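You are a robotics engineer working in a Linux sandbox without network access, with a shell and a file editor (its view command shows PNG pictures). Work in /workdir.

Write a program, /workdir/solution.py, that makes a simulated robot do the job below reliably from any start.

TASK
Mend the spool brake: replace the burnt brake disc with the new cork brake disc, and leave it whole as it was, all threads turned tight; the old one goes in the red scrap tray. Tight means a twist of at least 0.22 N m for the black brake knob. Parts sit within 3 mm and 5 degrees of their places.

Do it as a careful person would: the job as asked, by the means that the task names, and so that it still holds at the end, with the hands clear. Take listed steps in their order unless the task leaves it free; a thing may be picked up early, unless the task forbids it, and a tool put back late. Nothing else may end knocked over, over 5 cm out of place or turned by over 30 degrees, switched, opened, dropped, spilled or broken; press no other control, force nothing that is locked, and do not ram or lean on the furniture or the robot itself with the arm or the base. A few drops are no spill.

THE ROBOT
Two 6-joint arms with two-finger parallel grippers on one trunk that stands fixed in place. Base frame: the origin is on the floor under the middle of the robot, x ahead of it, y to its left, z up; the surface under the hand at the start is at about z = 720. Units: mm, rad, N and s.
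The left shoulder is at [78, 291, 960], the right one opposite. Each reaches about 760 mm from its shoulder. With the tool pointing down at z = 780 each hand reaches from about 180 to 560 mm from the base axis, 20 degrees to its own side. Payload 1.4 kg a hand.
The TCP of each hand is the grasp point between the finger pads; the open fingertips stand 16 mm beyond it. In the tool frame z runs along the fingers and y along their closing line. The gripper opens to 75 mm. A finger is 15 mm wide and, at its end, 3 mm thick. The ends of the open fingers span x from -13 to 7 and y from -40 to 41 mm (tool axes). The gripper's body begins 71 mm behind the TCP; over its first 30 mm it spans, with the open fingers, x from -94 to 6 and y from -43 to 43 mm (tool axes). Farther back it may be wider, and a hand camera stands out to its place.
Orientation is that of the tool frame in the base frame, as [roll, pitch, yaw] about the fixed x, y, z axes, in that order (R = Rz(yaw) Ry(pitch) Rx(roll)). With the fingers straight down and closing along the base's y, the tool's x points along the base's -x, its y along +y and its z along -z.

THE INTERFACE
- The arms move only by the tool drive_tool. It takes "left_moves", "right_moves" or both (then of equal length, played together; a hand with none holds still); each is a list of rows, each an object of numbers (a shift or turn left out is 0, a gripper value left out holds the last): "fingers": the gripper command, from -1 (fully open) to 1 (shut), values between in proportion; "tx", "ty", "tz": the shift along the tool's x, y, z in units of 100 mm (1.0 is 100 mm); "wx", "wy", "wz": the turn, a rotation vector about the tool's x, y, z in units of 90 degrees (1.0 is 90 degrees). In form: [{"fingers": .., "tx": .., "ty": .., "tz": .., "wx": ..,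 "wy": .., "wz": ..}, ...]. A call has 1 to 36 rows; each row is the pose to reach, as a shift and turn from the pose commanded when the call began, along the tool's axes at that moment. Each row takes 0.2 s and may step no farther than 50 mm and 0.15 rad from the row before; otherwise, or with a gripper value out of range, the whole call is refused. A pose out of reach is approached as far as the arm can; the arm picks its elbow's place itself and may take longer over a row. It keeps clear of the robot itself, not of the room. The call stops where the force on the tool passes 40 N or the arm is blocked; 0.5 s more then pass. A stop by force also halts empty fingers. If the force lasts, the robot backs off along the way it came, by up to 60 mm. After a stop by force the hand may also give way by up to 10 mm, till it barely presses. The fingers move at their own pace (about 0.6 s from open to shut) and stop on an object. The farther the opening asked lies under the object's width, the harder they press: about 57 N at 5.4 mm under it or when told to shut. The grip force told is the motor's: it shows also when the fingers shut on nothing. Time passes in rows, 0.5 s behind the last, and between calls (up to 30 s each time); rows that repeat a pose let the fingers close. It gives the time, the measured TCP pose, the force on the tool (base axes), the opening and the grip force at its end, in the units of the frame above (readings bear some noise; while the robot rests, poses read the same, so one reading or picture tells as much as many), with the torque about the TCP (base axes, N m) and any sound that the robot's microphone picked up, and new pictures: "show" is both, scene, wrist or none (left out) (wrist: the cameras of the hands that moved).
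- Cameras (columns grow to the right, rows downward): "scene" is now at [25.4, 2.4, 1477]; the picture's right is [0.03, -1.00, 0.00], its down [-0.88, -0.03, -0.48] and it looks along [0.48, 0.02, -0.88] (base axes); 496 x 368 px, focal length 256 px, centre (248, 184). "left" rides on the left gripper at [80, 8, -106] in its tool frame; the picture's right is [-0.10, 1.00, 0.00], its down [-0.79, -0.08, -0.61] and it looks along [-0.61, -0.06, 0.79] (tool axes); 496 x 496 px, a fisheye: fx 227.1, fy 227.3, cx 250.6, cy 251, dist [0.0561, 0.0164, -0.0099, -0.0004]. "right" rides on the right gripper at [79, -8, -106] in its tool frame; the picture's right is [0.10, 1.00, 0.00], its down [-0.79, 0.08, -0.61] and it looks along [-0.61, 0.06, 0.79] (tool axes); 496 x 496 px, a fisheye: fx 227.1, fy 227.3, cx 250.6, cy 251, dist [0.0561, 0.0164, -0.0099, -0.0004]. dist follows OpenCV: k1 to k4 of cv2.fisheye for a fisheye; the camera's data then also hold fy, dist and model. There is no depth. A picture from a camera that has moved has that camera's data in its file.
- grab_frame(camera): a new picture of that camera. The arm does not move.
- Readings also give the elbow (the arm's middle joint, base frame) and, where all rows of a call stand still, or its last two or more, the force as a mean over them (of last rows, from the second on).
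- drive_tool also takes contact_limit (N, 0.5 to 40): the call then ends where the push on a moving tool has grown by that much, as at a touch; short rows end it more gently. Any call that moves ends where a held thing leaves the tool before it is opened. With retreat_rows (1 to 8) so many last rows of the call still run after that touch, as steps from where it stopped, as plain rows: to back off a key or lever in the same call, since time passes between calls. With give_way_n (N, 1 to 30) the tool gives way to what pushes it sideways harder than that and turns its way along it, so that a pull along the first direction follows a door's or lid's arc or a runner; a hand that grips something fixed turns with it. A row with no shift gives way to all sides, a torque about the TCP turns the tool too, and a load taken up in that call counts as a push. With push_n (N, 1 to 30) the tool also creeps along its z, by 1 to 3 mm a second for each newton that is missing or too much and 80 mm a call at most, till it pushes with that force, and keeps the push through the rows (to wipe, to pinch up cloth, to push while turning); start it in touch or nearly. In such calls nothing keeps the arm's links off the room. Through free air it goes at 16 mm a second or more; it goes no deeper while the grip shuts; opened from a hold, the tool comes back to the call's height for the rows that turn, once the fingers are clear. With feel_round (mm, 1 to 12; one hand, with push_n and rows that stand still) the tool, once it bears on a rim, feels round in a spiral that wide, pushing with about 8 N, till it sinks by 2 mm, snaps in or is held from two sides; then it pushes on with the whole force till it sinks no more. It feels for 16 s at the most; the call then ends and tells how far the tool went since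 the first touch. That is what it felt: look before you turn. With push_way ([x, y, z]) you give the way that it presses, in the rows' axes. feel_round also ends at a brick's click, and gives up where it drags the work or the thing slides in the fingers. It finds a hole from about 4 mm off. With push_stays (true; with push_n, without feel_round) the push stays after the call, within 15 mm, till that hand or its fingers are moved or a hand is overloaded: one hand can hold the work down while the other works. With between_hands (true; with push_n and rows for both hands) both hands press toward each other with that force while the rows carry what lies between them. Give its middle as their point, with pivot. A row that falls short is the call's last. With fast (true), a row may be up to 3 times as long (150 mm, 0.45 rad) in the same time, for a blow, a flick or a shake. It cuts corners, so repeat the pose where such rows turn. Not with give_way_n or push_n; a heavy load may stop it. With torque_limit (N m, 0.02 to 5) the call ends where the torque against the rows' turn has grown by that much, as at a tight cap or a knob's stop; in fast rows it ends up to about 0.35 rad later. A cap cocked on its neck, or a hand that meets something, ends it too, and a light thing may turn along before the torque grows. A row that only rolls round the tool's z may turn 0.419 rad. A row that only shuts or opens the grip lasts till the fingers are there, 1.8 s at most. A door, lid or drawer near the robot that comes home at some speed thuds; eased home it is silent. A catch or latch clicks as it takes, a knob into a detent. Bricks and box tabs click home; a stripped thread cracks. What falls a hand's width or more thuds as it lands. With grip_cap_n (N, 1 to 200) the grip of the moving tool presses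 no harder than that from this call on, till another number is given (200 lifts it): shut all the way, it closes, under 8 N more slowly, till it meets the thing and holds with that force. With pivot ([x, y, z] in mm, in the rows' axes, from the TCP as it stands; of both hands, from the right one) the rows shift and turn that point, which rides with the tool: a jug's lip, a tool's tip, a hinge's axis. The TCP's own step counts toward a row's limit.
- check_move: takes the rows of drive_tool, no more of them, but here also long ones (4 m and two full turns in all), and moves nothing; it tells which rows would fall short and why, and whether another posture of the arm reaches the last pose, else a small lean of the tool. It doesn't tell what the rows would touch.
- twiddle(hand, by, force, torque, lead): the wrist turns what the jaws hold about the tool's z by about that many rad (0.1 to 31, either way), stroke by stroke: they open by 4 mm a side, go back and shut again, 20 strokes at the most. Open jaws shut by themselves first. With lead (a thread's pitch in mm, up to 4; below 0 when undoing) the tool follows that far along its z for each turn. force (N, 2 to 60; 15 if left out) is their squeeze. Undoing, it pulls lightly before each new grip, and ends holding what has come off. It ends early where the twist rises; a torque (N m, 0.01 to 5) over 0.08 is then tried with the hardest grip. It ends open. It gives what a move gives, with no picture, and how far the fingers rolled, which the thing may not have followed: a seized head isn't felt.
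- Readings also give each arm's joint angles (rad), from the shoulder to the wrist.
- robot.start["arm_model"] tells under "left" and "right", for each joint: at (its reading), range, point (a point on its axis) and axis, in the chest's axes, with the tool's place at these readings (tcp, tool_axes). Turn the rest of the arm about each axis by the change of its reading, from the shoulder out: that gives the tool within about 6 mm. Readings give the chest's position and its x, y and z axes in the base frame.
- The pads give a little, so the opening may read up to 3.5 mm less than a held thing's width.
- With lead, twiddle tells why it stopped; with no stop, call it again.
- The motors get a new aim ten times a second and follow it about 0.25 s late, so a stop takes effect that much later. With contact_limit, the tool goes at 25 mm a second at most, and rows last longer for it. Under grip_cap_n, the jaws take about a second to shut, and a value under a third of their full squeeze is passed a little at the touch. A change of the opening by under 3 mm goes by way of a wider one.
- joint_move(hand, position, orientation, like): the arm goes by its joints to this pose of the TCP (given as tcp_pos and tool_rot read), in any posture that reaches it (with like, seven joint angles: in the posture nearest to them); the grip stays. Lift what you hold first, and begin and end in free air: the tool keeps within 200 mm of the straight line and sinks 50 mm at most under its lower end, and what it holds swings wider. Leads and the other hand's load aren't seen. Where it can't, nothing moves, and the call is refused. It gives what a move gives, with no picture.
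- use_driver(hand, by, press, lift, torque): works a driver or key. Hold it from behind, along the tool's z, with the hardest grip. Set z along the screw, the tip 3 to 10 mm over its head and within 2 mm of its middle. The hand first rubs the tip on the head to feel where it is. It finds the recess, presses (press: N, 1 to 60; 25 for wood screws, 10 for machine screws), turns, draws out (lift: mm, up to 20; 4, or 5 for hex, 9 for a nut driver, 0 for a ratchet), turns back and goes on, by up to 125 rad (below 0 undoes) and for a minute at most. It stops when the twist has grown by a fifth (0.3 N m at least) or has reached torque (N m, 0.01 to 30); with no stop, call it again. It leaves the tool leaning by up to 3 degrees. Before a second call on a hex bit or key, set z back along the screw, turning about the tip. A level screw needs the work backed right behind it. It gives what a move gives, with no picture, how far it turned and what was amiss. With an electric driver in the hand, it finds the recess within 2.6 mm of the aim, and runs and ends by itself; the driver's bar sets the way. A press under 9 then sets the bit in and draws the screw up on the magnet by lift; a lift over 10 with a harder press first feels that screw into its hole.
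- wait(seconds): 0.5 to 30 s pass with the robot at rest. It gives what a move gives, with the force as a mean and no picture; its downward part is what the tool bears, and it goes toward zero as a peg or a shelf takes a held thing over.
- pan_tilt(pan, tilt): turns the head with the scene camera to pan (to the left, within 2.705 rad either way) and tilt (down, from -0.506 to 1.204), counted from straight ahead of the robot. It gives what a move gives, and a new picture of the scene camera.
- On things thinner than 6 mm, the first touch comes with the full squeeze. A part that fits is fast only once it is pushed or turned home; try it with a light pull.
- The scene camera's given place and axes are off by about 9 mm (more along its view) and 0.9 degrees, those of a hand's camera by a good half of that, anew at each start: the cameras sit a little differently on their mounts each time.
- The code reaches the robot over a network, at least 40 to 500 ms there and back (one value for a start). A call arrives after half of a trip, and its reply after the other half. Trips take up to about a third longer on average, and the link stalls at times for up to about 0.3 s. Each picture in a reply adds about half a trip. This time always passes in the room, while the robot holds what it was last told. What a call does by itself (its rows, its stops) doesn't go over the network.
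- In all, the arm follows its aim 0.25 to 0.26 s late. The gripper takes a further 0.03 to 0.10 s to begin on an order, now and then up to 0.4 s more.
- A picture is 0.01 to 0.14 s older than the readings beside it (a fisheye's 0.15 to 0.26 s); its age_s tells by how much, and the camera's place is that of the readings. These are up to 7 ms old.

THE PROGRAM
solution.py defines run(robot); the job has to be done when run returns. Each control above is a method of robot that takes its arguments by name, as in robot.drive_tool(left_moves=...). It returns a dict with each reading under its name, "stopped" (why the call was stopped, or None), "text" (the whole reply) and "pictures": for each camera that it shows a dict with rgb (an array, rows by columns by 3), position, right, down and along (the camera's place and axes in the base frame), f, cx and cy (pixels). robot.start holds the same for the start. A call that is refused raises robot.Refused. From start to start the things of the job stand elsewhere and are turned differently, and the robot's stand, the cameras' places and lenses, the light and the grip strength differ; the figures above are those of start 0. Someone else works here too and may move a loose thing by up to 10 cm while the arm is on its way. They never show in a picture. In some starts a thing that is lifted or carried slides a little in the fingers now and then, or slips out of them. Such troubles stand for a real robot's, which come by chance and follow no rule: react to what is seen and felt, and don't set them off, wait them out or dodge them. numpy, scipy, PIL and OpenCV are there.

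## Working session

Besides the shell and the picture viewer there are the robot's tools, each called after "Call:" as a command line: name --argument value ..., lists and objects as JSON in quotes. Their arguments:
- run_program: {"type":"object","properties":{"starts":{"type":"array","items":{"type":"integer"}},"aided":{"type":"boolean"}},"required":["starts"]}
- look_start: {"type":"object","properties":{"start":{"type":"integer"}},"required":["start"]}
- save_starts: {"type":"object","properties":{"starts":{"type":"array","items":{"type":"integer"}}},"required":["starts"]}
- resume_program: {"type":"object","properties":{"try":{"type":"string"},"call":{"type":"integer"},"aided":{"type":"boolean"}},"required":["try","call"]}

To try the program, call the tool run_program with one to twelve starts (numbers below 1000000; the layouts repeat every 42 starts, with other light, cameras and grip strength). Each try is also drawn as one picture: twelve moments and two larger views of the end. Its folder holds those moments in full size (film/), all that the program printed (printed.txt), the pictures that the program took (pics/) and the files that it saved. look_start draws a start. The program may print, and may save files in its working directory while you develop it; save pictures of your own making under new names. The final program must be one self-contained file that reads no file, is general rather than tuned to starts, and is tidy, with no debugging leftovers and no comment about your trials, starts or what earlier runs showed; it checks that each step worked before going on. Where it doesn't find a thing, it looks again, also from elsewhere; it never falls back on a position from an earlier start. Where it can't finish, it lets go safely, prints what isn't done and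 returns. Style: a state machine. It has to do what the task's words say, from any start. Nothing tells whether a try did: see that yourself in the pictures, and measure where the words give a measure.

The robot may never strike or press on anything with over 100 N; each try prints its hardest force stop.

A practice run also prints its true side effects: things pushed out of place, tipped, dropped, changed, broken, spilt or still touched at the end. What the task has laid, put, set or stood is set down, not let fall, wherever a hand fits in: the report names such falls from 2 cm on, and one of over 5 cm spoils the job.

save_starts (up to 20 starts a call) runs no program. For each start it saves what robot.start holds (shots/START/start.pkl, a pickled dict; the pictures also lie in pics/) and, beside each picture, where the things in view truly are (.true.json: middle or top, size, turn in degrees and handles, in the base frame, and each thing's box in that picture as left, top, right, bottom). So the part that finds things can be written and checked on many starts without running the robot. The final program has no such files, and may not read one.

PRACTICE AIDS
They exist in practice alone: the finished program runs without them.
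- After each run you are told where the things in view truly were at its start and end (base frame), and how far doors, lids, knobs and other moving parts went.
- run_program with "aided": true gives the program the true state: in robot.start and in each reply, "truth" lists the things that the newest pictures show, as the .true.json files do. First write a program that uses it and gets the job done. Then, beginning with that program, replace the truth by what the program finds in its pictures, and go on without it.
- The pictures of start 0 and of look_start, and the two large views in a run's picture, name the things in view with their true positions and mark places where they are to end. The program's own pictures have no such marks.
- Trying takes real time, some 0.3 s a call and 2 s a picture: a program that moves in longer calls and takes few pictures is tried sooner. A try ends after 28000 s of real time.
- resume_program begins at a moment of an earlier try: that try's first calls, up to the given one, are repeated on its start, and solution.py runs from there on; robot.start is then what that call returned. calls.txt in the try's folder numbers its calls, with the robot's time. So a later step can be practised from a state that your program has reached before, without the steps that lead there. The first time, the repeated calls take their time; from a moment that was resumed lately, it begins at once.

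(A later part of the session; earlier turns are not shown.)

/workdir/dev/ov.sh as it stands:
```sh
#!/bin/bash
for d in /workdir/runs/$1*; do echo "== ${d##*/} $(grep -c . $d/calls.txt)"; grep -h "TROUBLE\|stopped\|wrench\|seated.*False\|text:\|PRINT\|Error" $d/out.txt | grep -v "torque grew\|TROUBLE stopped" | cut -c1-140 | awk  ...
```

Call:
run_program --starts '[126,127,128,129,130,131,132,133,134,135,136,137]' --aided true

```text
start 126: the program ran to its end; ended at 799 s after 253 calls; force stops 0; side effects: none; picture: runs/025_start126/film.png
truly, at the start (base frame, mm): orange spindle stand middle [416.0, -6.0, 761.0], turned -130.0 degrees; new cork brake disc middle [339.0, 273.0, 745.0], turned -89.0 degrees; grey spool hub middle [416.0, -6.0, 762.0], turned -130.0 degrees; red spring bush middle [416.0, -6.0, 786.0], turned -130.0 degrees; black brake knob middle [416.0, -6.0, 804.0], turned -130.0 degrees; brake scrap top [429.0, -202.0, 724.0], turned -93.0 degrees; peg board middle [365.0, 231.0, 735.0], turned -89.0 degrees; red scrap tray middle [429.0, -202.0, 735.0], turned -93.0 degrees; blue work t-shirt middle [382.0, -442.0, 768.0]; spool brake leaflet middle [680.0, -71.0, 853.0], turned -100.0 degrees; folded blue t-shirt middle [377.0, 518.0, 749.0], turned -89.0 degrees; grey laundry tray middle [360.0, -450.0, 750.0], turned 180.0 degrees; folded blue t-shirt middle [382.0, 522.0, 729.0], turned -91.0 degrees
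truly, at the end (base frame, mm): orange spindle stand middle [414.0, -6.0, 761.0], turned -130.0 degrees; grey spool hub middle [414.0, -6.0, 762.0], turned 170.0 degrees; red spring bush middle [414.0, -6.0, 786.0], turned -130.0 degrees; black brake knob middle [414.0, -6.0, 804.0], turned -63.0 degrees; burnt brake disc middle [429.0, -196.0, 727.0], turned -153.0 degrees; brake scrap top [427.0, -196.0, 724.0], turned -93.0 degrees; blue work t-shirt middle [382.0, -442.0, 768.0]; folded blue t-shirt middle [377.0, 518.0, 749.0], turned -89.0 degrees; grey laundry tray middle [360.0, -450.0, 750.0], turned 180.0 degrees; folded blue t-shirt middle [382.0, 522.0, 729.0], turned -91.0 degrees; peg board middle [365.0, 231.0, 735.0], turned -89.0 degrees; red scrap tray middle [427.0, -196.0, 735.0], turned -93.0 degrees

start 127: the program ran to its end; ended at 808 s after 239 calls; force stops 0; side effects: none; picture: runs/025_start127/film.png
truly, at the start (base frame, mm): orange spindle stand middle [416.0, -15.0, 761.0], turned -98.0 degrees; new cork brake disc middle [432.0, 216.0, 745.0], turned -91.0 degrees; grey spool hub middle [416.0, -15.0, 762.0], turned -98.0 degrees; red spring bush middle [416.0, -15.0, 786.0], turned -98.0 degrees; black brake knob middle [416.0, -15.0, 804.0], turned -98.0 degrees; brake scrap top [421.0, -221.0, 724.0], turned -97.0 degrees; red scrap tray middle [421.0, -221.0, 735.0], turned -97.0 degrees; peg board middle [456.0, 172.0, 735.0], turned -91.0 degrees; blue work t-shirt middle [482.0, -442.0, 768.0]; grey laundry tray middle [460.0, -450.0, 750.0], turned 180.0 degrees
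truly, at the end (base frame, mm): orange spindle stand middle [416.0, -15.0, 761.0], turned -98.0 degrees; grey spool hub middle [417.0, -15.0, 762.0], turned -98.0 degrees; red spring bush middle [416.0, -15.0, 786.0], turned -97.0 degrees; black brake knob middle [416.0, -15.0, 804.0], turned -63.0 degrees; burnt brake disc middle [417.0, -227.0, 727.0], turned -125.0 degrees; brake scrap top [423.0, -228.0, 724.0], turned -97.0 degrees; blue work t-shirt middle [482.0, -442.0, 768.0]; grey laundry tray middle [460.0, -450.0, 750.0], turned 180.0 degrees; folded blue t-shirt middle [477.0, 518.0, 749.0], turned -89.0 degrees; folded blue t-shirt middle [482.0, 522.0, 729.0], turned -91.0 degrees; red scrap tray middle [423.0, -228.0, 735.0], turned -97.0 degrees

start 128: the program ran to its end; ended at 857 s after 260 calls; force stops 0; side effects: none; picture: runs/025_start128/film.png
truly, at the start (base frame, mm): orange spindle stand middle [418.0, -90.0, 761.0], turned -85.0 degrees; new cork brake disc middle [434.0, 151.0, 745.0], turned -91.0 degrees; grey spool hub middle [418.0, -90.0, 762.0], turned -85.0 degrees; red spring bush middle [418.0, -90.0, 786.0], turned -85.0 degrees; black brake knob middle [418.0, -90.0, 804.0], turned -85.0 degrees; brake scrap top [473.0, -280.0, 724.0], turned -58.0 degrees; peg board middle [458.0, 107.0, 735.0], turned -91.0 degrees; red scrap tray middle [473.0, -280.0, 735.0], turned -58.0 degrees; folded blue t-shirt middle [477.0, 418.0, 749.0], turned -89.0 degrees; folded blue t-shirt middle [482.0, 422.0, 729.0], turned -91.0 degrees
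truly, at the end (base frame, mm): orange spindle stand middle [402.0, -101.0, 761.0], turned -84.0 degrees; new cork brake disc middle [402.0, -101.0, 741.0], turned -117.0 degrees; grey spool hub middle [402.0, -101.0, 762.0], turned -76.0 degrees; red spring bush middle [402.0, -102.0, 786.0], turned -111.0 degrees; black brake knob middle [402.0, -101.0, 804.0], turned -28.0 degrees; burnt brake disc middle [470.0, -272.0, 727.0], turned -111.0 degrees; brake scrap top [473.0, -271.0, 724.0], turned -59.0 degrees; blue work t-shirt middle [482.0, -542.0, 768.0]; grey laundry tray middle [460.0, -550.0, 750.0], turned 180.0 degrees; folded blue t-shirt middle [477.0, 418.0, 749.0], turned -89.0 degrees; folded blue t-shirt middle [482.0, 422.0, 729.0], turned -91.0 degrees; red scrap tray middle [473.0, -271.0, 735.0], turned -59.0 degrees

start 129: the program ran to its end; ended at 736 s after 236 calls; force stops 0; side effects: none; picture: runs/025_start129/film.png
truly, at the start (base frame, mm): orange spindle stand middle [480.0, -98.0, 761.0], turned -52.0 degrees; new cork brake disc middle [452.0, 181.0, 745.0], turned -93.0 degrees; grey spool hub middle [480.0, -98.0, 762.0], turned -52.0 degrees; red spring bush middle [480.0, -98.0, 786.0], turned -52.0 degrees; black brake knob middle [480.0, -98.0, 804.0], turned -52.0 degrees; brake scrap top [467.0, -321.0, 724.0], turned -79.0 degrees; peg board middle [475.0, 137.0, 735.0], turned -93.0 degrees; red scrap tray middle [467.0, -321.0, 735.0], turned -79.0 degrees
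truly, at the end (base frame, mm): orange spindle stand middle [480.0, -98.0, 761.0], turned -52.0 degrees; new cork brake disc middle [480.0, -98.0, 741.0], turned -176.0 degrees; grey spool hub middle [480.0, -97.0, 762.0], turned -52.0 degrees; red spring bush middle [480.0, -97.0, 786.0], turned -52.0 degrees; black brake knob middle [480.0, -98.0, 804.0], turned -39.0 degrees; burnt brake disc middle [470.0, -316.0, 727.0], turned -82.0 degrees; brake scrap top [467.0, -312.0, 724.0], turned -79.0 degrees; blue work t-shirt middle [532.0, -542.0, 768.0]; grey laundry tray middle [510.0, -550.0, 750.0], turned 180.0 degrees; folded blue t-shirt middle [527.0, 417.0, 749.0], turned -89.0 degrees; red scrap tray middle [467.0, -312.0, 735.0], turned -79.0 degrees; folded blue t-shirt middle [532.0, 422.0, 729.0], turned -91.0 degrees

start 130: the program ran to its end; ended at 715 s after 233 calls; force stops 0; side effects: none; picture: runs/025_start130/film.png
truly, at the start (base frame, mm): orange spindle stand middle [467.0, -103.0, 761.0], turned -91.0 degrees; new cork brake disc middle [371.0, 197.0, 745.0], turned -95.0 degrees; grey spool hub middle [467.0, -103.0, 762.0], turned -91.0 degrees; red spring bush middle [467.0, -103.0, 786.0], turned -91.0 degrees; black brake knob middle [467.0, -103.0, 804.0], turned -91.0 degrees; brake scrap top [418.0, -285.0, 724.0], turned -82.0 degrees; peg board middle [393.0, 152.0, 735.0], turned -95.0 degrees; red scrap tray middle [418.0, -285.0, 735.0], turned -82.0 degrees; blue work t-shirt middle [382.0, -492.0, 768.0]; grey laundry tray middle [360.0, -500.0, 750.0], turned 180.0 degrees; spool brake leaflet middle [683.0, 41.0, 853.0], turned -82.0 degrees
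truly, at the end (base frame, mm): orange spindle stand middle [467.0, -103.0, 761.0], turned -91.0 degrees; new cork brake disc middle [467.0, -103.0, 741.0], turned -126.0 degrees; grey spool hub middle [466.0, -103.0, 762.0], turned -122.0 degrees; red spring bush middle [467.0, -103.0, 786.0], turned -91.0 degrees; black brake knob middle [467.0, -103.0, 804.0], turned -37.0 degrees; burnt brake disc middle [419.0, -287.0, 727.0], turned -114.0 degrees; brake scrap top [418.0, -287.0, 724.0], turned -82.0 degrees; blue work t-shirt middle [382.0, -492.0, 768.0]; folded blue t-shirt middle [377.0, 468.0, 749.0], turned -89.0 degrees; grey laundry tray middle [360.0, -500.0, 750.0], turned 180.0 degrees; folded blue t-shirt middle [382.0, 472.0, 729.0], turned -91.0 degrees; red scrap tray middle [418.0, -287.0, 735.0], turned -82.0 degrees; peg board middle [393.0, 152.0, 735.0], turned -95.0 degrees

start 131: the program ran to its end; ended at 780 s after 248 calls; force stops 0; side effects: none; picture: runs/025_start131/film.png
truly, at the start (base frame, mm): orange spindle stand middle [402.0, -81.0, 761.0], turned -52.0 degrees; new cork brake disc middle [355.0, 175.0, 745.0], turned -91.0 degrees; grey spool hub middle [402.0, -81.0, 762.0], turned -52.0 degrees; red spring bush middle [402.0, -81.0, 786.0], turned -52.0 degrees; black brake knob middle [402.0, -81.0, 804.0], turned -52.0 degrees; brake scrap top [520.0, -312.0, 724.0], turned -74.0 degrees; peg board middle [379.0, 131.0, 735.0], turned -91.0 degrees; red scrap tray middle [520.0, -312.0, 735.0], turned -74.0 degrees; blue work t-shirt middle [432.0, -542.0, 768.0]; grey laundry tray middle [410.0, -550.0, 750.0], turned 180.0 degrees
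truly, at the end (base frame, mm): orange spindle stand middle [402.0, -81.0, 761.0], turned -52.0 degrees; new cork brake disc middle [402.0, -81.0, 741.0], turned -118.0 degrees; grey spool hub middle [402.0, -81.0, 762.0], turned -53.0 degrees; red spring bush middle [402.0, -81.0, 786.0], turned -53.0 degrees; black brake knob middle [402.0, -81.0, 804.0], turned 10.0 degrees; burnt brake disc middle [524.0, -312.0, 727.0], turned -87.0 degrees; brake scrap top [520.0, -312.0, 724.0], turned -74.0 degrees; blue work t-shirt middle [432.0, -542.0, 768.0]; folded blue t-shirt middle [427.0, 418.0, 749.0], turned -89.0 degrees; grey laundry tray middle [410.0, -550.0, 750.0], turned 180.0 degrees; folded blue t-shirt middle [432.0, 422.0, 729.0], turned -91.0 degrees; red scrap tray middle [520.0, -312.0, 735.0], turned -74.0 degrees

start 132: the program ran to its end; ended at 739 s after 234 calls; force stops 0; side effects: none; picture: runs/025_start132/film.png
truly, at the start (base frame, mm): orange spindle stand middle [455.0, -86.0, 761.0], turned -109.0 degrees; new cork brake disc middle [409.0, 225.0, 745.0], turned -86.0 degrees; grey spool hub middle [455.0, -86.0, 762.0], turned -109.0 degrees; red spring bush middle [455.0, -86.0, 786.0], turned -109.0 degrees; black brake knob middle [455.0, -86.0, 804.0], turned -109.0 degrees; brake scrap top [464.0, -272.0, 724.0], turned -91.0 degrees; peg board middle [437.0, 183.0, 735.0], turned -86.0 degrees; red scrap tray middle [464.0, -272.0, 735.0], turned -91.0 degrees; blue work t-shirt middle [432.0, -492.0, 768.0]; folded blue t-shirt middle [427.0, 468.0, 749.0], turned -89.0 degrees; folded blue t-shirt middle [432.0, 472.0, 729.0], turned -91.0 degrees; spool brake leaflet middle [721.0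, 25.0, 853.0], turned -89.0 degrees
truly, at the end (base frame, mm): orange spindle stand middle [455.0, -86.0, 761.0], turned -109.0 degrees; new cork brake disc middle [455.0, -86.0, 741.0], turned -119.0 degrees; grey spool hub middle [455.0, -86.0, 762.0], turned -108.0 degrees; red spring bush middle [455.0, -86.0, 786.0], turned -107.0 degrees; black brake knob middle [455.0, -86.0, 804.0], turned -54.0 degrees; burnt brake disc middle [462.0, -269.0, 727.0], turned -133.0 degrees; brake scrap top [463.0, -266.0, 724.0], turned -91.0 degrees; blue work t-shirt middle [432.0, -492.0, 768.0]; folded blue t-shirt middle [427.0, 468.0, 749.0], turned -89.0 degrees; grey laundry tray middle [410.0, -500.0, 750.0], turned 180.0 degrees; folded blue t-shirt middle [432.0, 472.0, 729.0], turned -91.0 degrees; red scrap tray middle [463.0, -266.0, 735.0], turned -91.0 degrees; peg board middle [437.0, 183.0, 735.0], turned -86.0 degrees

start 133: the program ran to its end; ended at 747 s after 225 calls; force stops 0; side effects: none; picture: runs/025_start133/film.png
truly, at the start (base frame, mm): orange spindle stand middle [349.0, -138.0, 761.0], turned -49.0 degrees; new cork brake disc middle [300.0, 122.0, 745.0], turned -88.0 degrees; grey spool hub middle [349.0, -138.0, 762.0], turned -49.0 degrees; red spring bush middle [349.0, -138.0, 786.0], turned -49.0 degrees; black brake knob middle [349.0, -138.0, 804.0], turned -49.0 degrees; brake scrap top [291.0, -396.0, 724.0], turned -92.0 degrees; peg board middle [326.0, 80.0, 735.0], turned -88.0 degrees; red scrap tray middle [291.0, -396.0, 735.0], turned -92.0 degrees; blue work t-shirt middle [332.0, -592.0, 768.0]; spool brake leaflet middle [615.0, -123.0, 853.0], turned -82.0 degrees; folded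 blue t-shirt middle [327.0, 368.0, 749.0], turned -89.0 degrees; grey laundry tray middle [310.0, -600.0, 750.0], turned 180.0 degrees; folded blue t-shirt middle [332.0, 372.0, 729.0], turned -91.0 degrees
truly, at the end (base frame, mm): orange spindle stand middle [349.0, -139.0, 761.0], turned -49.0 degrees; new cork brake disc middle [349.0, -139.0, 741.0], turned -118.0 degrees; grey spool hub middle [349.0, -138.0, 762.0], turned -49.0 degrees; red spring bush middle [349.0, -139.0, 786.0], turned -48.0 degrees; black brake knob middle [349.0, -139.0, 804.0], turned 9.0 degrees; burnt brake disc middle [291.0, -388.0, 727.0], turned -99.0 degrees; brake scrap top [293.0, -390.0, 724.0], turned -92.0 degrees; blue work t-shirt middle [332.0, -592.0, 768.0]; grey laundry tray middle [310.0, -600.0, 750.0], turned 180.0 degrees; folded blue t-shirt middle [327.0, 368.0, 749.0], turned -89.0 degrees; red scrap tray middle [293.0, -390.0, 735.0], turned -92.0 degrees; folded blue t-shirt middle [332.0, 372.0, 729.0], turned -91.0 degrees; red towel middle [598.0, -632.0, 735.0]

start 134: the program ran to its end; ended at 508 s after 177 calls; force stops 0; side effects: none; picture: runs/025_start134/film.png
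truly, at the start (base frame, mm): orange spindle stand middle [522.0, 24.0, 761.0], turned -72.0 degrees; new cork brake disc middle [400.0, 268.0, 745.0], turned -92.0 degrees; grey spool hub middle [522.0, 24.0, 762.0], turned -72.0 degrees; red spring bush middle [522.0, 24.0, 786.0], turned -72.0 degrees; black brake knob middle [522.0, 24.0, 804.0], turned -72.0 degrees; brake scrap top [398.0, -220.0, 724.0], turned -108.0 degrees; red scrap tray middle [398.0, -220.0, 735.0], turned -108.0 degrees; peg board middle [424.0, 224.0, 735.0], turned -92.0 degrees; blue work t-shirt middle [483.0, -442.0, 768.0]; grey laundry tray middle [460.0, -450.0, 750.0], turned 180.0 degrees
truly, at the end (base frame, mm): orange spindle stand middle [522.0, 24.0, 761.0], turned -73.0 degrees; new cork brake disc middle [521.0, 24.0, 741.0], turned -119.0 degrees; grey spool hub middle [397.0, -22.0, 738.0], turned -89.0 degrees; red spring bush middle [555.0, -92.0, 726.0], turned -85.0 degrees; black brake knob middle [382.0, 81.0, 732.0], turned -127.0 degrees; burnt brake disc middle [402.0, -230.0, 727.0], turned -96.0 degrees; brake scrap top [402.0, -228.0, 724.0], turned -108.0 degrees; blue work t-shirt middle [483.0, -442.0, 768.0]; grey laundry tray middle [460.0, -450.0, 750.0], turned 180.0 degrees; folded blue t-shirt middle [476.0, 518.0, 749.0], turned -89.0 degrees; folded blue t-shirt middle [482.0, 522.0, 729.0], turned -91.0 degrees; red scrap tray middle [402.0, -228.0, 735.0], turned -108.0 degrees; peg board middle [424.0, 224.0, 735.0], turned -92.0 degrees
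Gave up (the hub does not show in the hand). Not done: fitting the hub, fitting the bush, fitting the knob, tightening the knob

start 135: the program ran to its end; ended at 756 s after 236 calls; force stops 0; side effects: none; picture: runs/025_start135/film.png
truly, at the start (base frame, mm): orange spindle stand middle [246.0, -76.0, 761.0], turned -65.0 degrees; new cork brake disc middle [272.0, 203.0, 745.0], turned -101.0 degrees; grey spool hub middle [246.0, -76.0, 762.0], turned -65.0 degrees; red spring bush middle [246.0, -76.0, 786.0], turned -65.0 degrees; black brake knob middle [246.0, -76.0, 804.0], turned -65.0 degrees; brake scrap top [249.0, -291.0, 724.0], turned -87.0 degrees; peg board middle [288.0, 156.0, 735.0], turned -101.0 degrees; red scrap tray middle [249.0, -291.0, 735.0], turned -87.0 degrees; blue work t-shirt middle [333.0, -492.0, 768.0]; grey laundry tray middle [310.0, -500.0, 750.0], turned 180.0 degrees; spool brake leaflet middle [642.0, -12.0, 853.0], turned -92.0 degrees
truly, at the end (base frame, mm): orange spindle stand middle [245.0, -78.0, 761.0], turned -65.0 degrees; grey spool hub middle [245.0, -78.0, 762.0], turned -32.0 degrees; red spring bush middle [245.0, -78.0, 786.0], turned -64.0 degrees; black brake knob middle [245.0, -78.0, 804.0], turned -15.0 degrees; burnt brake disc middle [276.0, -300.0, 727.0], turned -118.0 degrees; brake scrap top [247.0, -300.0, 724.0], turned -87.0 degrees; blue work t-shirt middle [333.0, -492.0, 768.0]; folded blue t-shirt middle [326.0, 468.0, 749.0], turned -89.0 degrees; grey laundry tray middle [310.0, -500.0, 750.0], turned 180.0 degrees; folded blue t-shirt middle [332.0, 472.0, 729.0], turned -91.0 degrees; red scrap tray middle [247.0, -300.0, 735.0], turned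 -87.0 degrees; peg board middle [288.0, 156.0, 735.0], turned -101.0 degrees; red towel middle [599.0, -532.0, 735.0]

start 136: the program ran to its end; ended at 721 s after 227 calls; force stops 0; side effects: none; picture: runs/025_start136/film.png
truly, at the start (base frame, mm): orange spindle stand middle [363.0, -107.0, 761.0], turned -97.0 degrees; new cork brake disc middle [305.0, 149.0, 745.0], turned -84.0 degrees; grey spool hub middle [363.0, -107.0, 762.0], turned -97.0 degrees; red spring bush middle [363.0, -107.0, 786.0], turned -97.0 degrees; black brake knob middle [363.0, -107.0, 804.0], turned -97.0 degrees; brake scrap top [255.0, -296.0, 724.0], turned -94.0 degrees; red scrap tray middle [255.0, -296.0, 735.0], turned -94.0 degrees; peg board middle [334.0, 109.0, 735.0], turned -84.0 degrees; blue work t-shirt middle [332.0, -542.0, 768.0]; grey laundry tray middle [310.0, -550.0, 750.0], turned 180.0 degrees; spool brake leaflet middle [651.0, -49.0, 853.0], turned -89.0 degrees; folded blue t-shirt middle [327.0, 418.0, 749.0], turned -89.0 degrees
truly, at the end (base frame, mm): orange spindle stand middle [361.0, -108.0, 761.0], turned -97.0 degrees; new cork brake disc middle [361.0, -108.0, 741.0], turned -109.0 degrees; grey spool hub middle [361.0, -108.0, 762.0], turned -99.0 degrees; red spring bush middle [361.0, -108.0, 786.0], turned -99.0 degrees; black brake knob middle [361.0, -108.0, 804.0], turned -48.0 degrees; burnt brake disc middle [278.0, -306.0, 727.0], turned -133.0 degrees; brake scrap top [253.0, -305.0, 724.0], turned -95.0 degrees; blue work t-shirt middle [332.0, -542.0, 768.0]; folded blue t-shirt middle [327.0, 418.0, 749.0], turned -89.0 degrees; grey laundry tray middle [310.0, -550.0, 750.0],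 turned 180.0 degrees; folded blue t-shirt middle [332.0, 422.0, 729.0], turned -91.0 degrees; red scrap tray middle [253.0, -305.0, 735.0], turned -95.0 degrees; red towel middle [598.0, -582.0, 735.0]

start 137: the program ran to its end; ended at 808 s after 242 calls; force stops 0; side effects: none; picture: runs/025_start137/film.png
truly, at the start (base frame, mm): orange spindle stand middle [470.0, -10.0, 761.0], turned -113.0 degrees; new cork brake disc middle [380.0, 283.0, 745.0], turned -88.0 degrees; grey spool hub middle [470.0, -10.0, 762.0], turned -113.0 degrees; red spring bush middle [470.0, -10.0, 786.0], turned -113.0 degrees; black brake knob middle [470.0, -10.0, 804.0], turned -113.0 degrees; brake scrap top [440.0, -204.0, 724.0], turned -89.0 degrees; peg board middle [406.0, 240.0, 735.0], turned -88.0 degrees; red scrap tray middle [440.0, -204.0, 735.0], turned -89.0 degrees; blue work t-shirt middle [432.0, -442.0, 768.0]; grey laundry tray middle [410.0, -450.0, 750.0], turned 180.0 degrees
truly, at the end (base frame, mm): orange spindle stand middle [470.0, -11.0, 761.0], turned -113.0 degrees; grey spool hub middle [470.0, -11.0, 762.0], turned -113.0 degrees; red spring bush middle [470.0, -11.0, 786.0], turned -113.0 degrees; black brake knob middle [470.0, -11.0, 804.0], turned -28.0 degrees; burnt brake disc middle [448.0, -204.0, 727.0], turned -133.0 degrees; brake scrap top [444.0, -213.0, 724.0], turned -89.0 degrees; blue work t-shirt middle [432.0, -442.0, 768.0]; grey laundry tray middle [410.0, -450.0, 750.0], turned 180.0 degrees; folded blue t-shirt middle [427.0, 518.0, 749.0], turned -89.0 degrees; folded blue t-shirt middle [432.0, 522.0, 729.0], turned -91.0 degrees; peg board middle [406.0, 240.0, 735.0],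 turned -88.0 degrees; red scrap tray middle [444.0, -213.0, 735.0], turned -89.0 degrees
```

```bash
cd /workdir; dev/ov.sh 025; sed -n '/STATE fit_hub/,$p' runs/025_start134/out.txt | cut -c1-170 | head -50; cat dev/d7.py
```

```text
== 025_start126 253
130  433 TROUBLE the hand does not get over the hub
249  788   wrench True [32. -4. 52.]
== 025_start127 239
235  797   wrench True [ 13. -10.  51.]
== 025_start128 260
136  488 TROUBLE the hub does not slide down the spindle
147  507   seated hub False q0.77 TRUE [3, 1, 60] t11 y-76
256  846   wrench True [33. 20. 54.]
== 025_start129 236
232  726   wrench True [29. 10. 55.]
== 025_start130 233
229  705   wrench True [17. 20. 53.]
== 025_start131 248
168  521 TROUBLE the knob does not line up with the spindle
244  769   wrench True [36. 18. 55.]
== 025_start132 234
230  728   wrench True [ 31. -12.  59.]
== 025_start133 225
221  735   wrench True [42. 27. 57.]
== 025_start134 177
124  413    stopped: stopped in row 8 (left hand): the held thing left the tool; the commanded pose is now the measured one
127  417   seated hub False q0.00 TRUE [-137, -46, 0] t0 y-90
134  434 TROUBLE the hub does not show in the hand
177  507 PRINT Gave up (the hub does not show in the hand). Not done: fitting the hub, fitting the bush, fitting the knob, tightening the kn
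== 025_start135 236
232  744   wrench True [  2. -23.  52.]
== 025_start136 227
223  711   wrench True [29. 19. 53.]
== 025_start137 242
238  796   wrench True [-14. -13.  51.]
117  397 STATE fit_hub
118  400    part hub q0.99 [-132.5  -43.8    1.3] slant 0.8 TRUE [-132, -43, 0] t0 y-88
118  400  route hub left lean 25.0 cost 5 veer 0 to [520.6  30.6] off [-2.5 12.7  1. ] [ 1.3 -0.2  0.4] mount True
119  403    part hub q0.97 [-132.6  -44.2    1.2] slant 0.5 TRUE [-132, -43, 0] t0 y-88
119  403   home miss [ 0.9 -1.1  2.4] F [-1.   0.9  0.3] lag [ 1.1 -2.4 -2.3]
120  405    part hub q0.96 [-133.1  -45.1    2. ] slant 0.5 TRUE [-132, -43, 0] t0 y-88
121  407    part hub q0.98 [-133.2  -45.1    1.6] slant 0.6 TRUE [-132, -43, 0] t0 y-88
121  407   home miss [-0.7 -0.1 -2. ] F [0.3 0.7 1.3] lag [-1.2 -0.4 -4.4]
123  410    load hub q0.93 w 47.6 [ 9.2 -0.1 31.3] 24.7 at [-137.6  -39.4   23.9] TRUE [-136, -38, 22] t2 y-88
124  413    stopped: stopped in row 8 (left hand): the held thing left the tool; the commanded pose is now the measured one
124  413 TROUBLE stopped in row 8 (left hand): the held thing left the tool; the commanded pose is now the measured one
126  415 STATE search
127  417   seated hub False q0.00 TRUE [-137, -46, 0] t0 y-90
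127  417 STATE fit_hub
128  421    part hub q0.99 [-143.5  -50.3    6.4] slant 0.5 TRUE [-137, -46, 0] t0 y-90
128  421  route hub left lean 25.0 cost 5 veer 0 to [520.6  30.6] off [-6.8 10.9  6.1] [ 1.5 -0.2 -0. ] mount True
129  424    part hub q0.97 [-144.   -50.6    6.2] slant 0.5 TRUE [-137, -46, 0] t0 y-90
129  424   home miss [ 2.8 -1.7  3.1] F [-0.8  0.1  0.5] lag [ 1.8  0.4 -3.7]
130  426    part hub q0.99 [-142.8  -49.8    6.9] slant 0.4 TRUE [-137, -46, 0] t0 y-90
131  428    part hub q0.97 [-142.1  -49.3    6.9] slant 0.4 TRUE [-137, -46, 0] t0 y-90
131  428   home miss [ 0.4  0.6 -0.7] F [-0.6 -0.8  0.7] lag [ 0.8  2.2 -5.8]
133  431    load hub q0.41 w 47.3 [ 9.  -0.  30.3] 25.0 at [-147.8  -45.3   29.6] TRUE [-146, -39, 5] t1 y-90
134  434    load hub q0.40 w 47.3 [ 9.  -0.  30.3] 25.0 at [-41.7 -14.2 103.8] TRUE [-45, -15, 81] t6 y-78
134  434 TROUBLE the hub does not show in the hand
137  439 STATE fit_hub
138  440    load hub q0.22 w 47.3 [ 9.  -0.  30.3] 25.0 at [ -4.9  -3.2 105.6] TRUE [-6, -1, 81] t1 y-75
138  440 TROUBLE the hub does not show in the hand
141  445 STATE fit_hub
142  446    load hub q0.17 w 47.3 [ 9.  -0.  30.3] 25.0 at [ -6.2  -2.3 105.3] TRUE [-7, 0, 81] t0 y-75
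142  446 TROUBLE the hub does not show in the hand
145  451 STATE fit_hub
146  452    load hub q0.23 w 47.3 [ 9.  -0.  30.3] 25.0 at [ -6.6  -1.1 105.2] TRUE [-8, 1, 81] t0 y-75
146  452 TROUBLE the hub does not show in the hand
149  457 STATE fit_hub
150  458    load hub q0.21 w 47.3 [ 9.  -0.  30.3] 25.0 at [ -4.5  -1.  105.1] TRUE [-6, 0, 81] t0 y-75
150  458 TROUBLE the hub does not show in the hand
153  463 STATE fit_hub
154  464    load hub q0.21 w 47.3 [ 9.  -0.  30.3] 25.0 at [ -6.3  -0.6 105.4] TRUE [-8, 1, 81] t0 y-75
154  464 TROUBLE the hub does not show in the hand
157  469 STATE fit_hub
158  470    load hub q0.21 w 47.3 [ 9.  -0.  30.3] 25.0 at [ -5.3  -1.4 105.3] TRUE [-7, 1, 81] t0 y-75
158  470 TROUBLE the hub does not show in the hand
161  475 STATE fit_hub
162  476    load hub q0.20 w 47.3 [ 9.  -0.  30.3] 25.0 at [ -6.   -1.8 105.3] TRUE [-7, 1, 81] t0 y-75
162  476 TROUBLE the hub does not show in the hand
165  481 STATE fit_hub
166  483    load hub q0.25 w 47.3 [ 9.  -0.  30.3] 25.0 at [ -6.   -1.5 105.5] TRUE [-7, 1, 81] t0 y-75
166  483 TROUBLE the hub does not show in the hand
169  487 STATE fit_hub
172  493    load hub q0.40 w 47.3 [ 9.  -0.  30.3] 25.0 at [-139.1  -43.    45.6] TRUE [-138, -37, 21] t1 y-89
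from parts import *
from c2 import chain
import sys
run,s,a,b=map(int,sys.argv[1:5]); L=load(run,s); ims=[]
np.set_printoptions(precision=1,suppress=True,linewidth=200)
for d in chain(L):
    if a<=d['i']<=b:
        e=L[d['i']]; T={t['name']:t for t in e['r'].get('truth') or []}
        print(d['i'],d['side'][0],'cmd',d['c1'][:3,3],'last',d['path'][-1][:3,3],'read',d['r1'][:3,3],'w',d['w'],'F',d['F'],'M',np.array(e['r'][d['side']+'_moment']),len(d['path']),[(n.split()[-1 if 'disc' not in n else 0],t['centre'],t['tilt']) for n,t in T.items() if len(sys.argv)>5 and sys.argv[5] in n])
        if 'side' in e: ims.append(cv2.resize(np.asarray(e['r']['pictures'][e['side']]['rgb']),(372,372)))
if ims: mont(ims,min(4,len(ims)))
```

```bash
cd /workdir/dev && python3 d7.py 25 134 121 138 hub | cut -c1-260; sed -n '/STATE fit_hub/,/STATE fit_bush/p' ../runs/025_start128/out.txt | cut -c1-170 | head -60
```

```text
121 l cmd [386.6 -24.3 749.9] last [386.6 -24.3 749.9] read [387.8 -23.9 754.3] w 74.8 F [0.3 0.7 1.3] M [ 0.   0.1 -0. ] 7 [('hub', [390.0, -19.0, 738.0], 0)]
122 l cmd [386.6 -24.3 749.9] last [386.6 -24.3 749.9] read [387.4 -23.3 752.8] w 47.6 F [-1.5  2.1  0.4] M [-0.1 -0.   0. ] 1 [('hub', [391.0, -18.0, 738.0], 0)]
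123 l cmd [386.6 -24.3 783.9] last [386.6 -24.3 783.9] read [382.9 -18.5 775.2] w 47.6 F [-0.1  0.4 -2.6] M [-0.   0.  -0.1] 7 [('hub', [386.0, -14.0, 760.0], 2)]
124 l cmd [471.    5.9 850.4] last [519.1  20.3 852.2] read [471.    5.9 850.4] w 37.7 F [ 2.5 -1.6  0.6] M [0.1 0.  0.1] 9 [('hub', [385.0, -22.0, 738.0], 0)]
125 l cmd [471.    5.9 850.4] last [471.    5.9 850.4] read [468.3   5.  850.2] w 74.7 F [ 1.4 -0.7 -0.2] M [0.  0.1 0. ] 1 [('hub', [385.0, -22.0, 738.0], 0)]
126 l cmd [471.    5.9 859. ] last [471.    5.9 859. ] read [467.6   5.5 856.4] w 74.7 F [ 0.  -0.3 -1.4] M [0. 0. 0.] 3 [('hub', [385.0, -22.0, 738.0], 0)]
127 l cmd [389.2  72.9 900. ] last [389.2  72.9 900. ] read [386.8  71.5 899.3] w 74.7 F [-3.   0.8 -0.4] M [-0. -0.  0.] 7 [('hub', [385.0, -22.0, 738.0], 0)]
128 l cmd [382.8 -23.3 800.8] last [382.8 -23.3 800.8] read [384.3 -25.3 807.8] w 74.7 F [ 0.3 -0.5  1.1] M [0. 0. 0.] 7 [('hub', [385.0, -22.0, 738.0], 0)]
129 l cmd [379.7 -25.8 777. ] last [379.7 -25.8 777. ] read [377.9 -26.2 780.7] w 74.7 F [-0.8  0.1  0.5] M [ 0.  0. -0.] 6 [('hub', [385.0, -22.0, 738.0], 0)]
130 l cmd [382.5 -27.5 748.2] last [382.5 -27.5 748.2] read [381.6 -29.6 753.3] w 74.7 F [-0.8  0.1  1.1] M [0. 0. 0.] 6 [('hub', [385.0, -22.0, 738.0], 0)]
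131 l cmd [382.8 -24.9 747.4] last [382.8 -24.9 747.4] read [382.  -27.1 753.2] w 74.7 F [-0.6 -0.8  0.7] M [ 0. -0.  0.] 7 [('hub', [385.0, -22.0, 738.0], 0)]
132 l cmd [382.8 -24.9 747.4] last [382.8 -24.9 747.4] read [381.2 -26.9 752. ] w 47.7 F [-0.7 -0.2  0.3] M [0. 0. 0.] 1 [('hub', [384.0, -23.0, 738.0], 0)]
133 l cmd [382.8 -24.9 781.4] last [382.8 -24.9 781.4] read [377.  -22.7 774.8] w 47.3 F [-0.4 -0.1 -1.4] M [ 0. -0. -0.] 7 [('hub', [376.0, -15.0, 743.0], 1)]
134 l cmd [523.3  22.  846.1] last [523.3  22.  846.1] read [485.1   8.4 849.1] w 47.3 F [-8.1 -0.2  0.7] M [-0.   0.1 -0. ] 10 [('hub', [477.0, 9.0, 819.0], 6)]
135 l cmd [523.3  22.  854.1] last [523.3  22.  854.1] read [485.6   8.5 850.3] w 47.3 F [-6.3 -0.6  0.2] M [-0.   0.2 -0. ] 4 [('hub', [477.0, 9.0, 820.0], 7)]
136 l cmd [523.3  22.  862.1] last [523.3  22.  862.1] read [485.9   8.3 851.3] w 47.3 F [-6.5 -1.4 -1.1] M [-0.1  0.1  0. ] 4 [('hub', [477.0, 9.0, 820.0], 7)]
137 l cmd [523.3  22.  870.1] last [523.3  22.  870.1] read [512.9  21.5 861.9] w 47.3 F [-4.7  2.5 -2.3] M [-0.1 -0.   0. ] 4 [('hub', [510.0, 26.0, 830.0], 2)]
138 l cmd [523.3  22.  846.1] last [523.3  22.  846.1] read [518.7  19.1 850.7] w 47.3 F [ 0.6 -0.5  2.2] M [-0.   0.1  0. ] 3 [('hub', [516.0, 23.0, 819.0], 1)]
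118  426 STATE fit_hub
120  439    part hub q1.00 [154.1  -1.8  -0.9] slant 0.7 TRUE [152, -4, 0] t0 y-93
120  439  route hub right lean 25.0 cost 5 veer 0 to [ 424.6 -105.4] off [ 12.  -11.8   4.3] [ 0.2 -1.3  2.3] mount True
121  441    part hub q1.00 [154.   -3.4   0.2] slant 0.7 TRUE [152, -4, 0] t0 y-93
122  444    part hub q1.00 [154.5  -4.    0.2] slant 0.7 TRUE [152, -4, 0] t0 y-93
122  444   home miss [ 0.7 -2.2  0.8] F [-0.5  0.3  0.8] lag [-1.1 -1.8 -5.8]
123  446    part hub q0.97 [154.5  -4.8   0.9] slant 0.8 TRUE [152, -4, 0] t0 y-93
123  446   home miss [ 0.6 -1.2  0.9] F [-0.5  0.5  0.2] lag [-0.4 -2.2 -5.6]
125  450    load hub q1.00 w 48.6 [ 7.8  0.1 28.9] 24.3 at [147.5  -6.1  22.6] TRUE [145, -7, 21] t2 y-93
126  453    load hub q1.00 w 48.6 [ 7.6  0.  29.1] 24.3 at [-3.3 -2.  98. ] TRUE [-5, -2, 97] t1 y-85
127  455    load hub q0.99 w 48.6 [ 7.6  0.  29.2] 24.3 at [ 1.   1.3 96.2] TRUE [0, 2, 95] t0 y-85
128  458    load hub q1.00 w 48.6 [ 7.7  0.  29.1] 24.3 at [-1.  -0.2 90.6] TRUE [-1, 0, 89] t0 y-85
128  458   home miss [ 1.5 -0.5  0.4] F [ 0.   0.1 -0.9] lag [ 3.4  0.7 -2. ]
136  488 TROUBLE the hub does not slide down the spindle
146  505 STATE search
147  507   seated hub False q0.77 TRUE [3, 1, 60] t11 y-76
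147  507 STATE fit_hub
148  510    part hub q1.00 [ 0.1  2.3 58.7] slant 11.9 TRUE [3, 1, 60] t11 y-76
148  510  route hub right lean 13.0 cost 1 veer 0 to [ 424.6 -105.4] off [23.3 -1.7  5. ] [ 0.4 -0.7  1.9] mount True
149  513    part hub q1.00 [ 1.   2.  61.5] slant 11.5 TRUE [3, 1, 60] t11 y-76
149  513   home miss [ 1.3 -0.1  2.4] F [-0.1 -0.8  0.6] lag [ 0.  -0.5 -4.2]
150  515    part hub q0.99 [ 1.3  1.6 62.1] slant 10.8 TRUE [3, 1, 60] t11 y-76
150  515   home miss [-0.4 -1.3  0.9] F [-0.1  0.5  0.2] lag [-0.4 -1.2 -4.1]
152  519    load hub q1.00 w 48.0 [ 6.3  0.1 30.1] 12.8 at [-1.4 -0.4 95.6] TRUE [0, -1, 93] t12 y-76
153  521    load hub q0.99 w 48.0 [ 6.3  0.1 30.1] 12.8 at [-1.1 -0.2 98.5] TRUE [-3, -4, 97] t1 y-77
154  523    load hub q0.99 w 47.6 [ 6.4  0.1 30.1] 12.9 at [-2.5 -2.2 93.3] TRUE [-2, -2, 92] t1 y-76
155  526    load hub q0.99 w 47.6 [ 6.4  0.1 30. ] 12.9 at [ 2.9  2.1 93.6] TRUE [3, 3, 92] t1 y-76
156  528    load hub q0.98 w 47.6 [ 6.3  0.1 30.1] 12.6 at [ 0.6  0.5 91.3] TRUE [0, 1, 90] t1 y-76
156  528   home miss [-0.  -1.1 -0.1] F [ 0.9  0.1 -1. ] lag [ 0.1 -0.3 -2.7]
160  537   lower hub [ 0.3 -0.1 24.7] F [-0.6  0.5  4.3] TRUE [0, -1, 24] t1 y-76
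163  542   let go hub TRUE [0, -1, 24] t0 y-76
163  542   seated hub True q1.00 TRUE [0, -1, 24] t0 y-76
163  542 STATE fit_bush
```

View /workdir/dev/m.png

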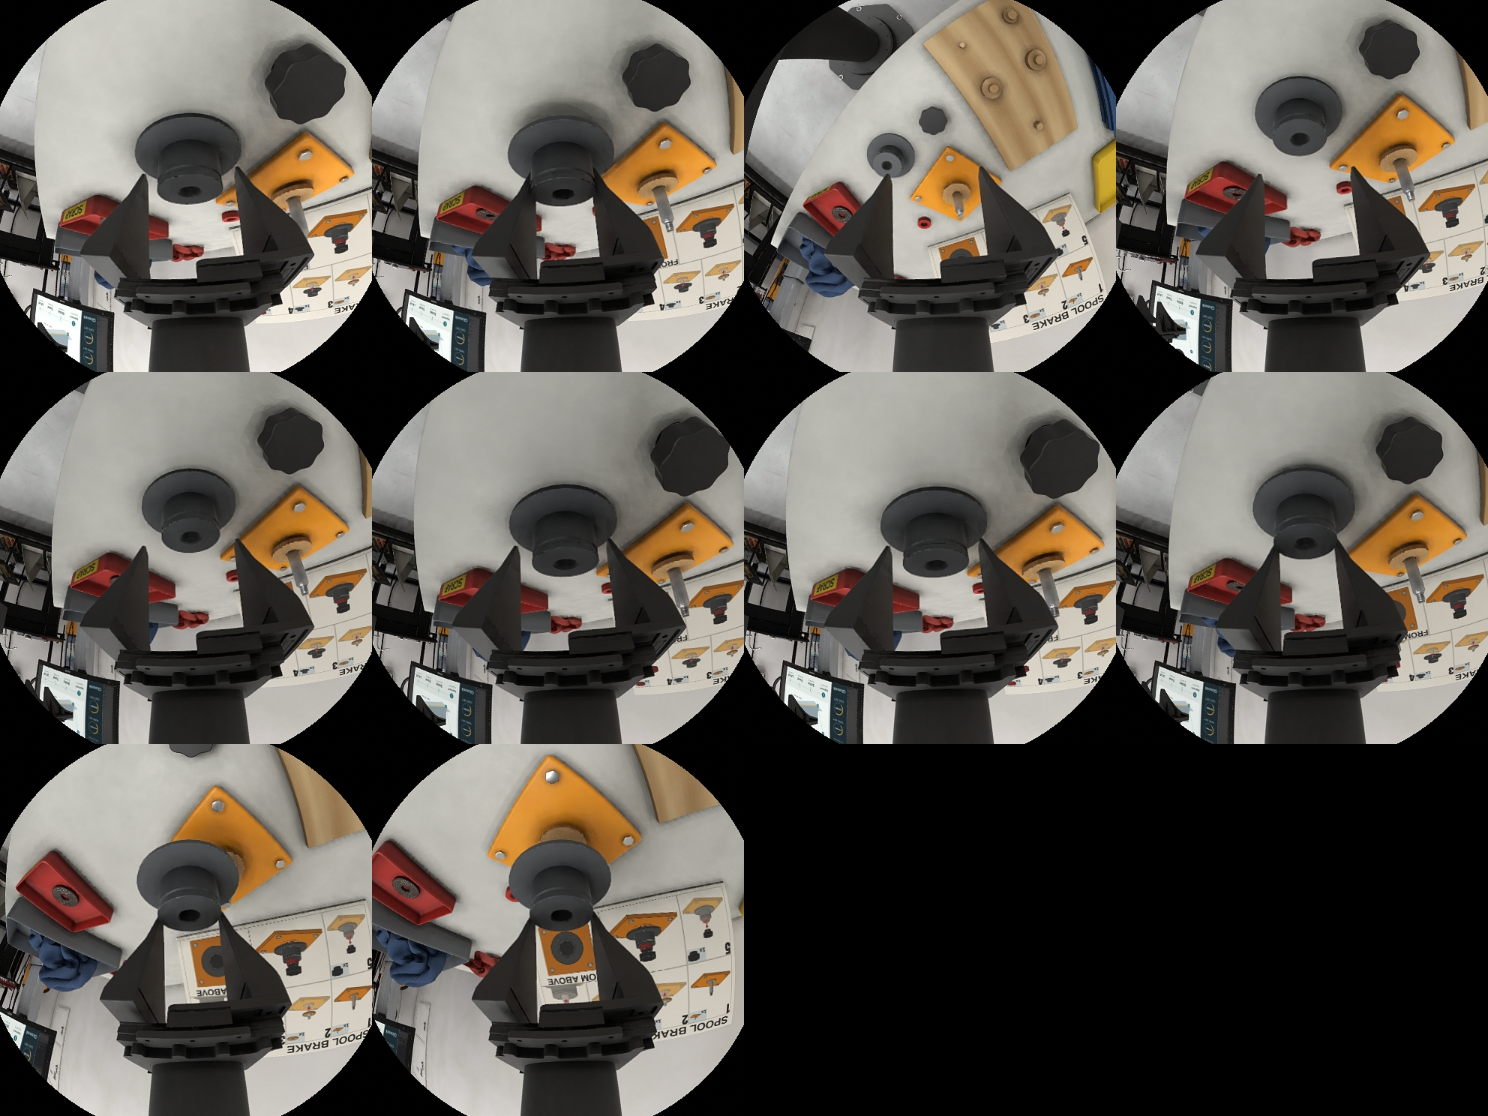

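```bash
cd /workdir/dev && python3 d7.py 25 128 127 147 hub | cut -c1-260
```

```text
127 r cmd [413.2 -94.3 837.7] last [413.2 -94.3 837.7] read [410.9 -94.9 840.2] w 48.6 F [ 0.3  0.4 -0.9] M [-0.  0.  0.] 4 [('hub', [412.0, -93.0, 833.0], 0)]
128 r cmd [413.3 -95.8 832.5] last [413.3 -95.8 832.5] read [409.9 -96.5 834.5] w 48.6 F [ 0.   0.1 -0.9] M [ 0.   0.1 -0. ] 6 [('hub', [411.0, -95.0, 827.0], 0)]
129 r cmd [414.8 -96.3 812.5] last [414.8 -96.3 812.5] read [412.  -97.5 814.2] w 48.6 F [-0.4  0.7 -0.6] M [-0.   0.1 -0. ] 5 [('hub', [413.0, -95.0, 807.0], 1)]
130 r cmd [413.7 -96.  792.5] last [413.7 -96.  792.5] read [411.5 -96.  811.5] w 48.6 F [-5.1 -2.5  9.1] M [-0.1  0.1  0. ] 5 [('hub', [413.0, -95.0, 805.0], 0)]
131 r cmd [412.4 -96.  777.5] last [412.4 -96.  777.5] read [415.  -94.5 802.2] w 47.8 F [-5.3 -2.8 14.9] M [-0.   0.  -0.1] 16 [('hub', [414.0, -94.0, 797.0], 13)]
132 r cmd [408.2 -98.7 768.3] last [408.2 -98.7 768.3] read [414.8 -94.5 801.8] w 47.8 F [-6.4 -3.3 17.5] M [ 0.  -0.  -0.1] 4 [('hub', [415.0, -94.0, 797.0], 13)]
133 r cmd [ 404.1 -101.1  767.9] last [ 404.1 -101.1  767.9] read [414.6 -94.3 801.7] w 47.8 F [-6.6 -3.4 17.2] M [ 0.  -0.1 -0.1] 15 [('hub', [415.0, -94.0, 797.0], 13)]
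134 r cmd [ 399.6 -103.4  767.8] last [ 399.6 -103.4  767.8] read [414.1 -94.4 801.6] w 47.8 F [-5.3 -3.1 15.8] M [-0.  -0.1 -0.1] 17 [('hub', [415.0, -94.0, 797.0], 13)]
135 r cmd [ 396.  -105.6  767.7] last [ 396.  -105.6  767.7] read [413.6 -94.3 801. ] w 47.8 F [-4.3 -0.9 12.3] M [ 0.1 -0.2 -0.1] 22 [('hub', [414.0, -94.0, 797.0], 12)]
136 r cmd [ 395.8 -107.4  767.1] last [ 395.8 -107.4  767.1] read [413.8 -95.5 800.2] w 47.8 F [-5.3 -2.1 14.7] M [ 0.1 -0.3 -0. ] 22 [('hub', [414.0, -94.0, 796.0], 11)]
137 r cmd [ 395.8 -107.4  775.1] last [ 395.8 -107.4  775.1] read [413.8 -95.6 800.5] w 47.8 F [-2.7 -1.4 10.2] M [ 0.1 -0.3 -0.1] 4 [('hub', [414.0, -94.0, 796.0], 11)]
138 r cmd [ 395.8 -107.4  783.1] last [ 395.8 -107.4  783.1] read [413.2 -94.8 801.1] w 47.8 F [-1.5  0.   7. ] M [ 0.2 -0.3  0. ] 4 [('hub', [414.0, -94.0, 796.0], 11)]
139 r cmd [ 395.8 -107.4  791.1] last [ 395.8 -107.4  791.1] read [413.2 -95.1 801.5] w 47.8 F [0.  0.  2.4] M [ 0.2 -0.3 -0. ] 4 [('hub', [414.0, -94.0, 796.0], 10)]
140 r cmd [ 395.8 -107.4  799.1] last [ 395.8 -107.4  799.1] read [412.2 -95.1 801.8] w 47.8 F [ 0.3  0.8 -1.3] M [ 0.2 -0.3 -0. ] 4 [('hub', [414.0, -94.0, 796.0], 10)]
141 r cmd [ 395.8 -107.4  807.1] last [ 395.8 -107.4  807.1] read [411.2 -96.5 802.4] w 47.8 F [ 1.6  1.  -5.6] M [ 0.2 -0.2 -0. ] 4 [('hub', [413.0, -95.0, 796.0], 10)]
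142 r cmd [ 395.8 -107.4  815.1] last [ 395.8 -107.4  815.1] read [408.2 -98.8 803.4] w 47.8 F [ 2.7  1.5 -7.3] M [ 0.1 -0.2  0. ] 4 [('hub', [410.0, -97.0, 797.0], 10)]
143 r cmd [ 395.8 -107.4  823.1] last [ 395.8 -107.4  823.1] read [ 403.  -101.5  804.5] w 47.8 F [ 3.3  2.3 -9.8] M [ 0.2 -0.2 -0. ] 4 [('hub', [404.0, -100.0, 797.0], 11)]
144 r cmd [ 403.  -101.5  804.5] last [ 403.  -101.5  804.5] read [ 404.9 -100.9  804.2] w 47.8 F [0.5 0.9 1.8] M [-0. -0. -0.] 5 [('hub', [405.0, -100.0, 798.0], 11)]
145 r cmd [ 403.  -101.5  804.5] last [ 403.  -101.5  804.5] read [ 403.6 -101.2  804.6] w 74.8 F [ 0.9  0.2 -0.4] M [0. 0. 0.] 1 [('hub', [405.0, -100.0, 798.0], 11)]
146 r cmd [ 403.  -101.5  853.3] last [ 403.  -101.5  853.3] read [ 402.2 -101.7  850.3] w 74.8 F [ 0.2  0.6 -1.2] M [ 0. -0. -0.] 6 [('hub', [405.0, -100.0, 798.0], 11)]
147 r cmd [ 413.2 -112.5  900. ] last [ 413.2 -112.5  900. ] read [ 412.  -110.4  902.6] w 74.8 F [-2.5 -0.8 -0.6] M [ 0.  -0.  -0.1] 6 [('hub', [405.0, -100.0, 798.0], 11)]
```

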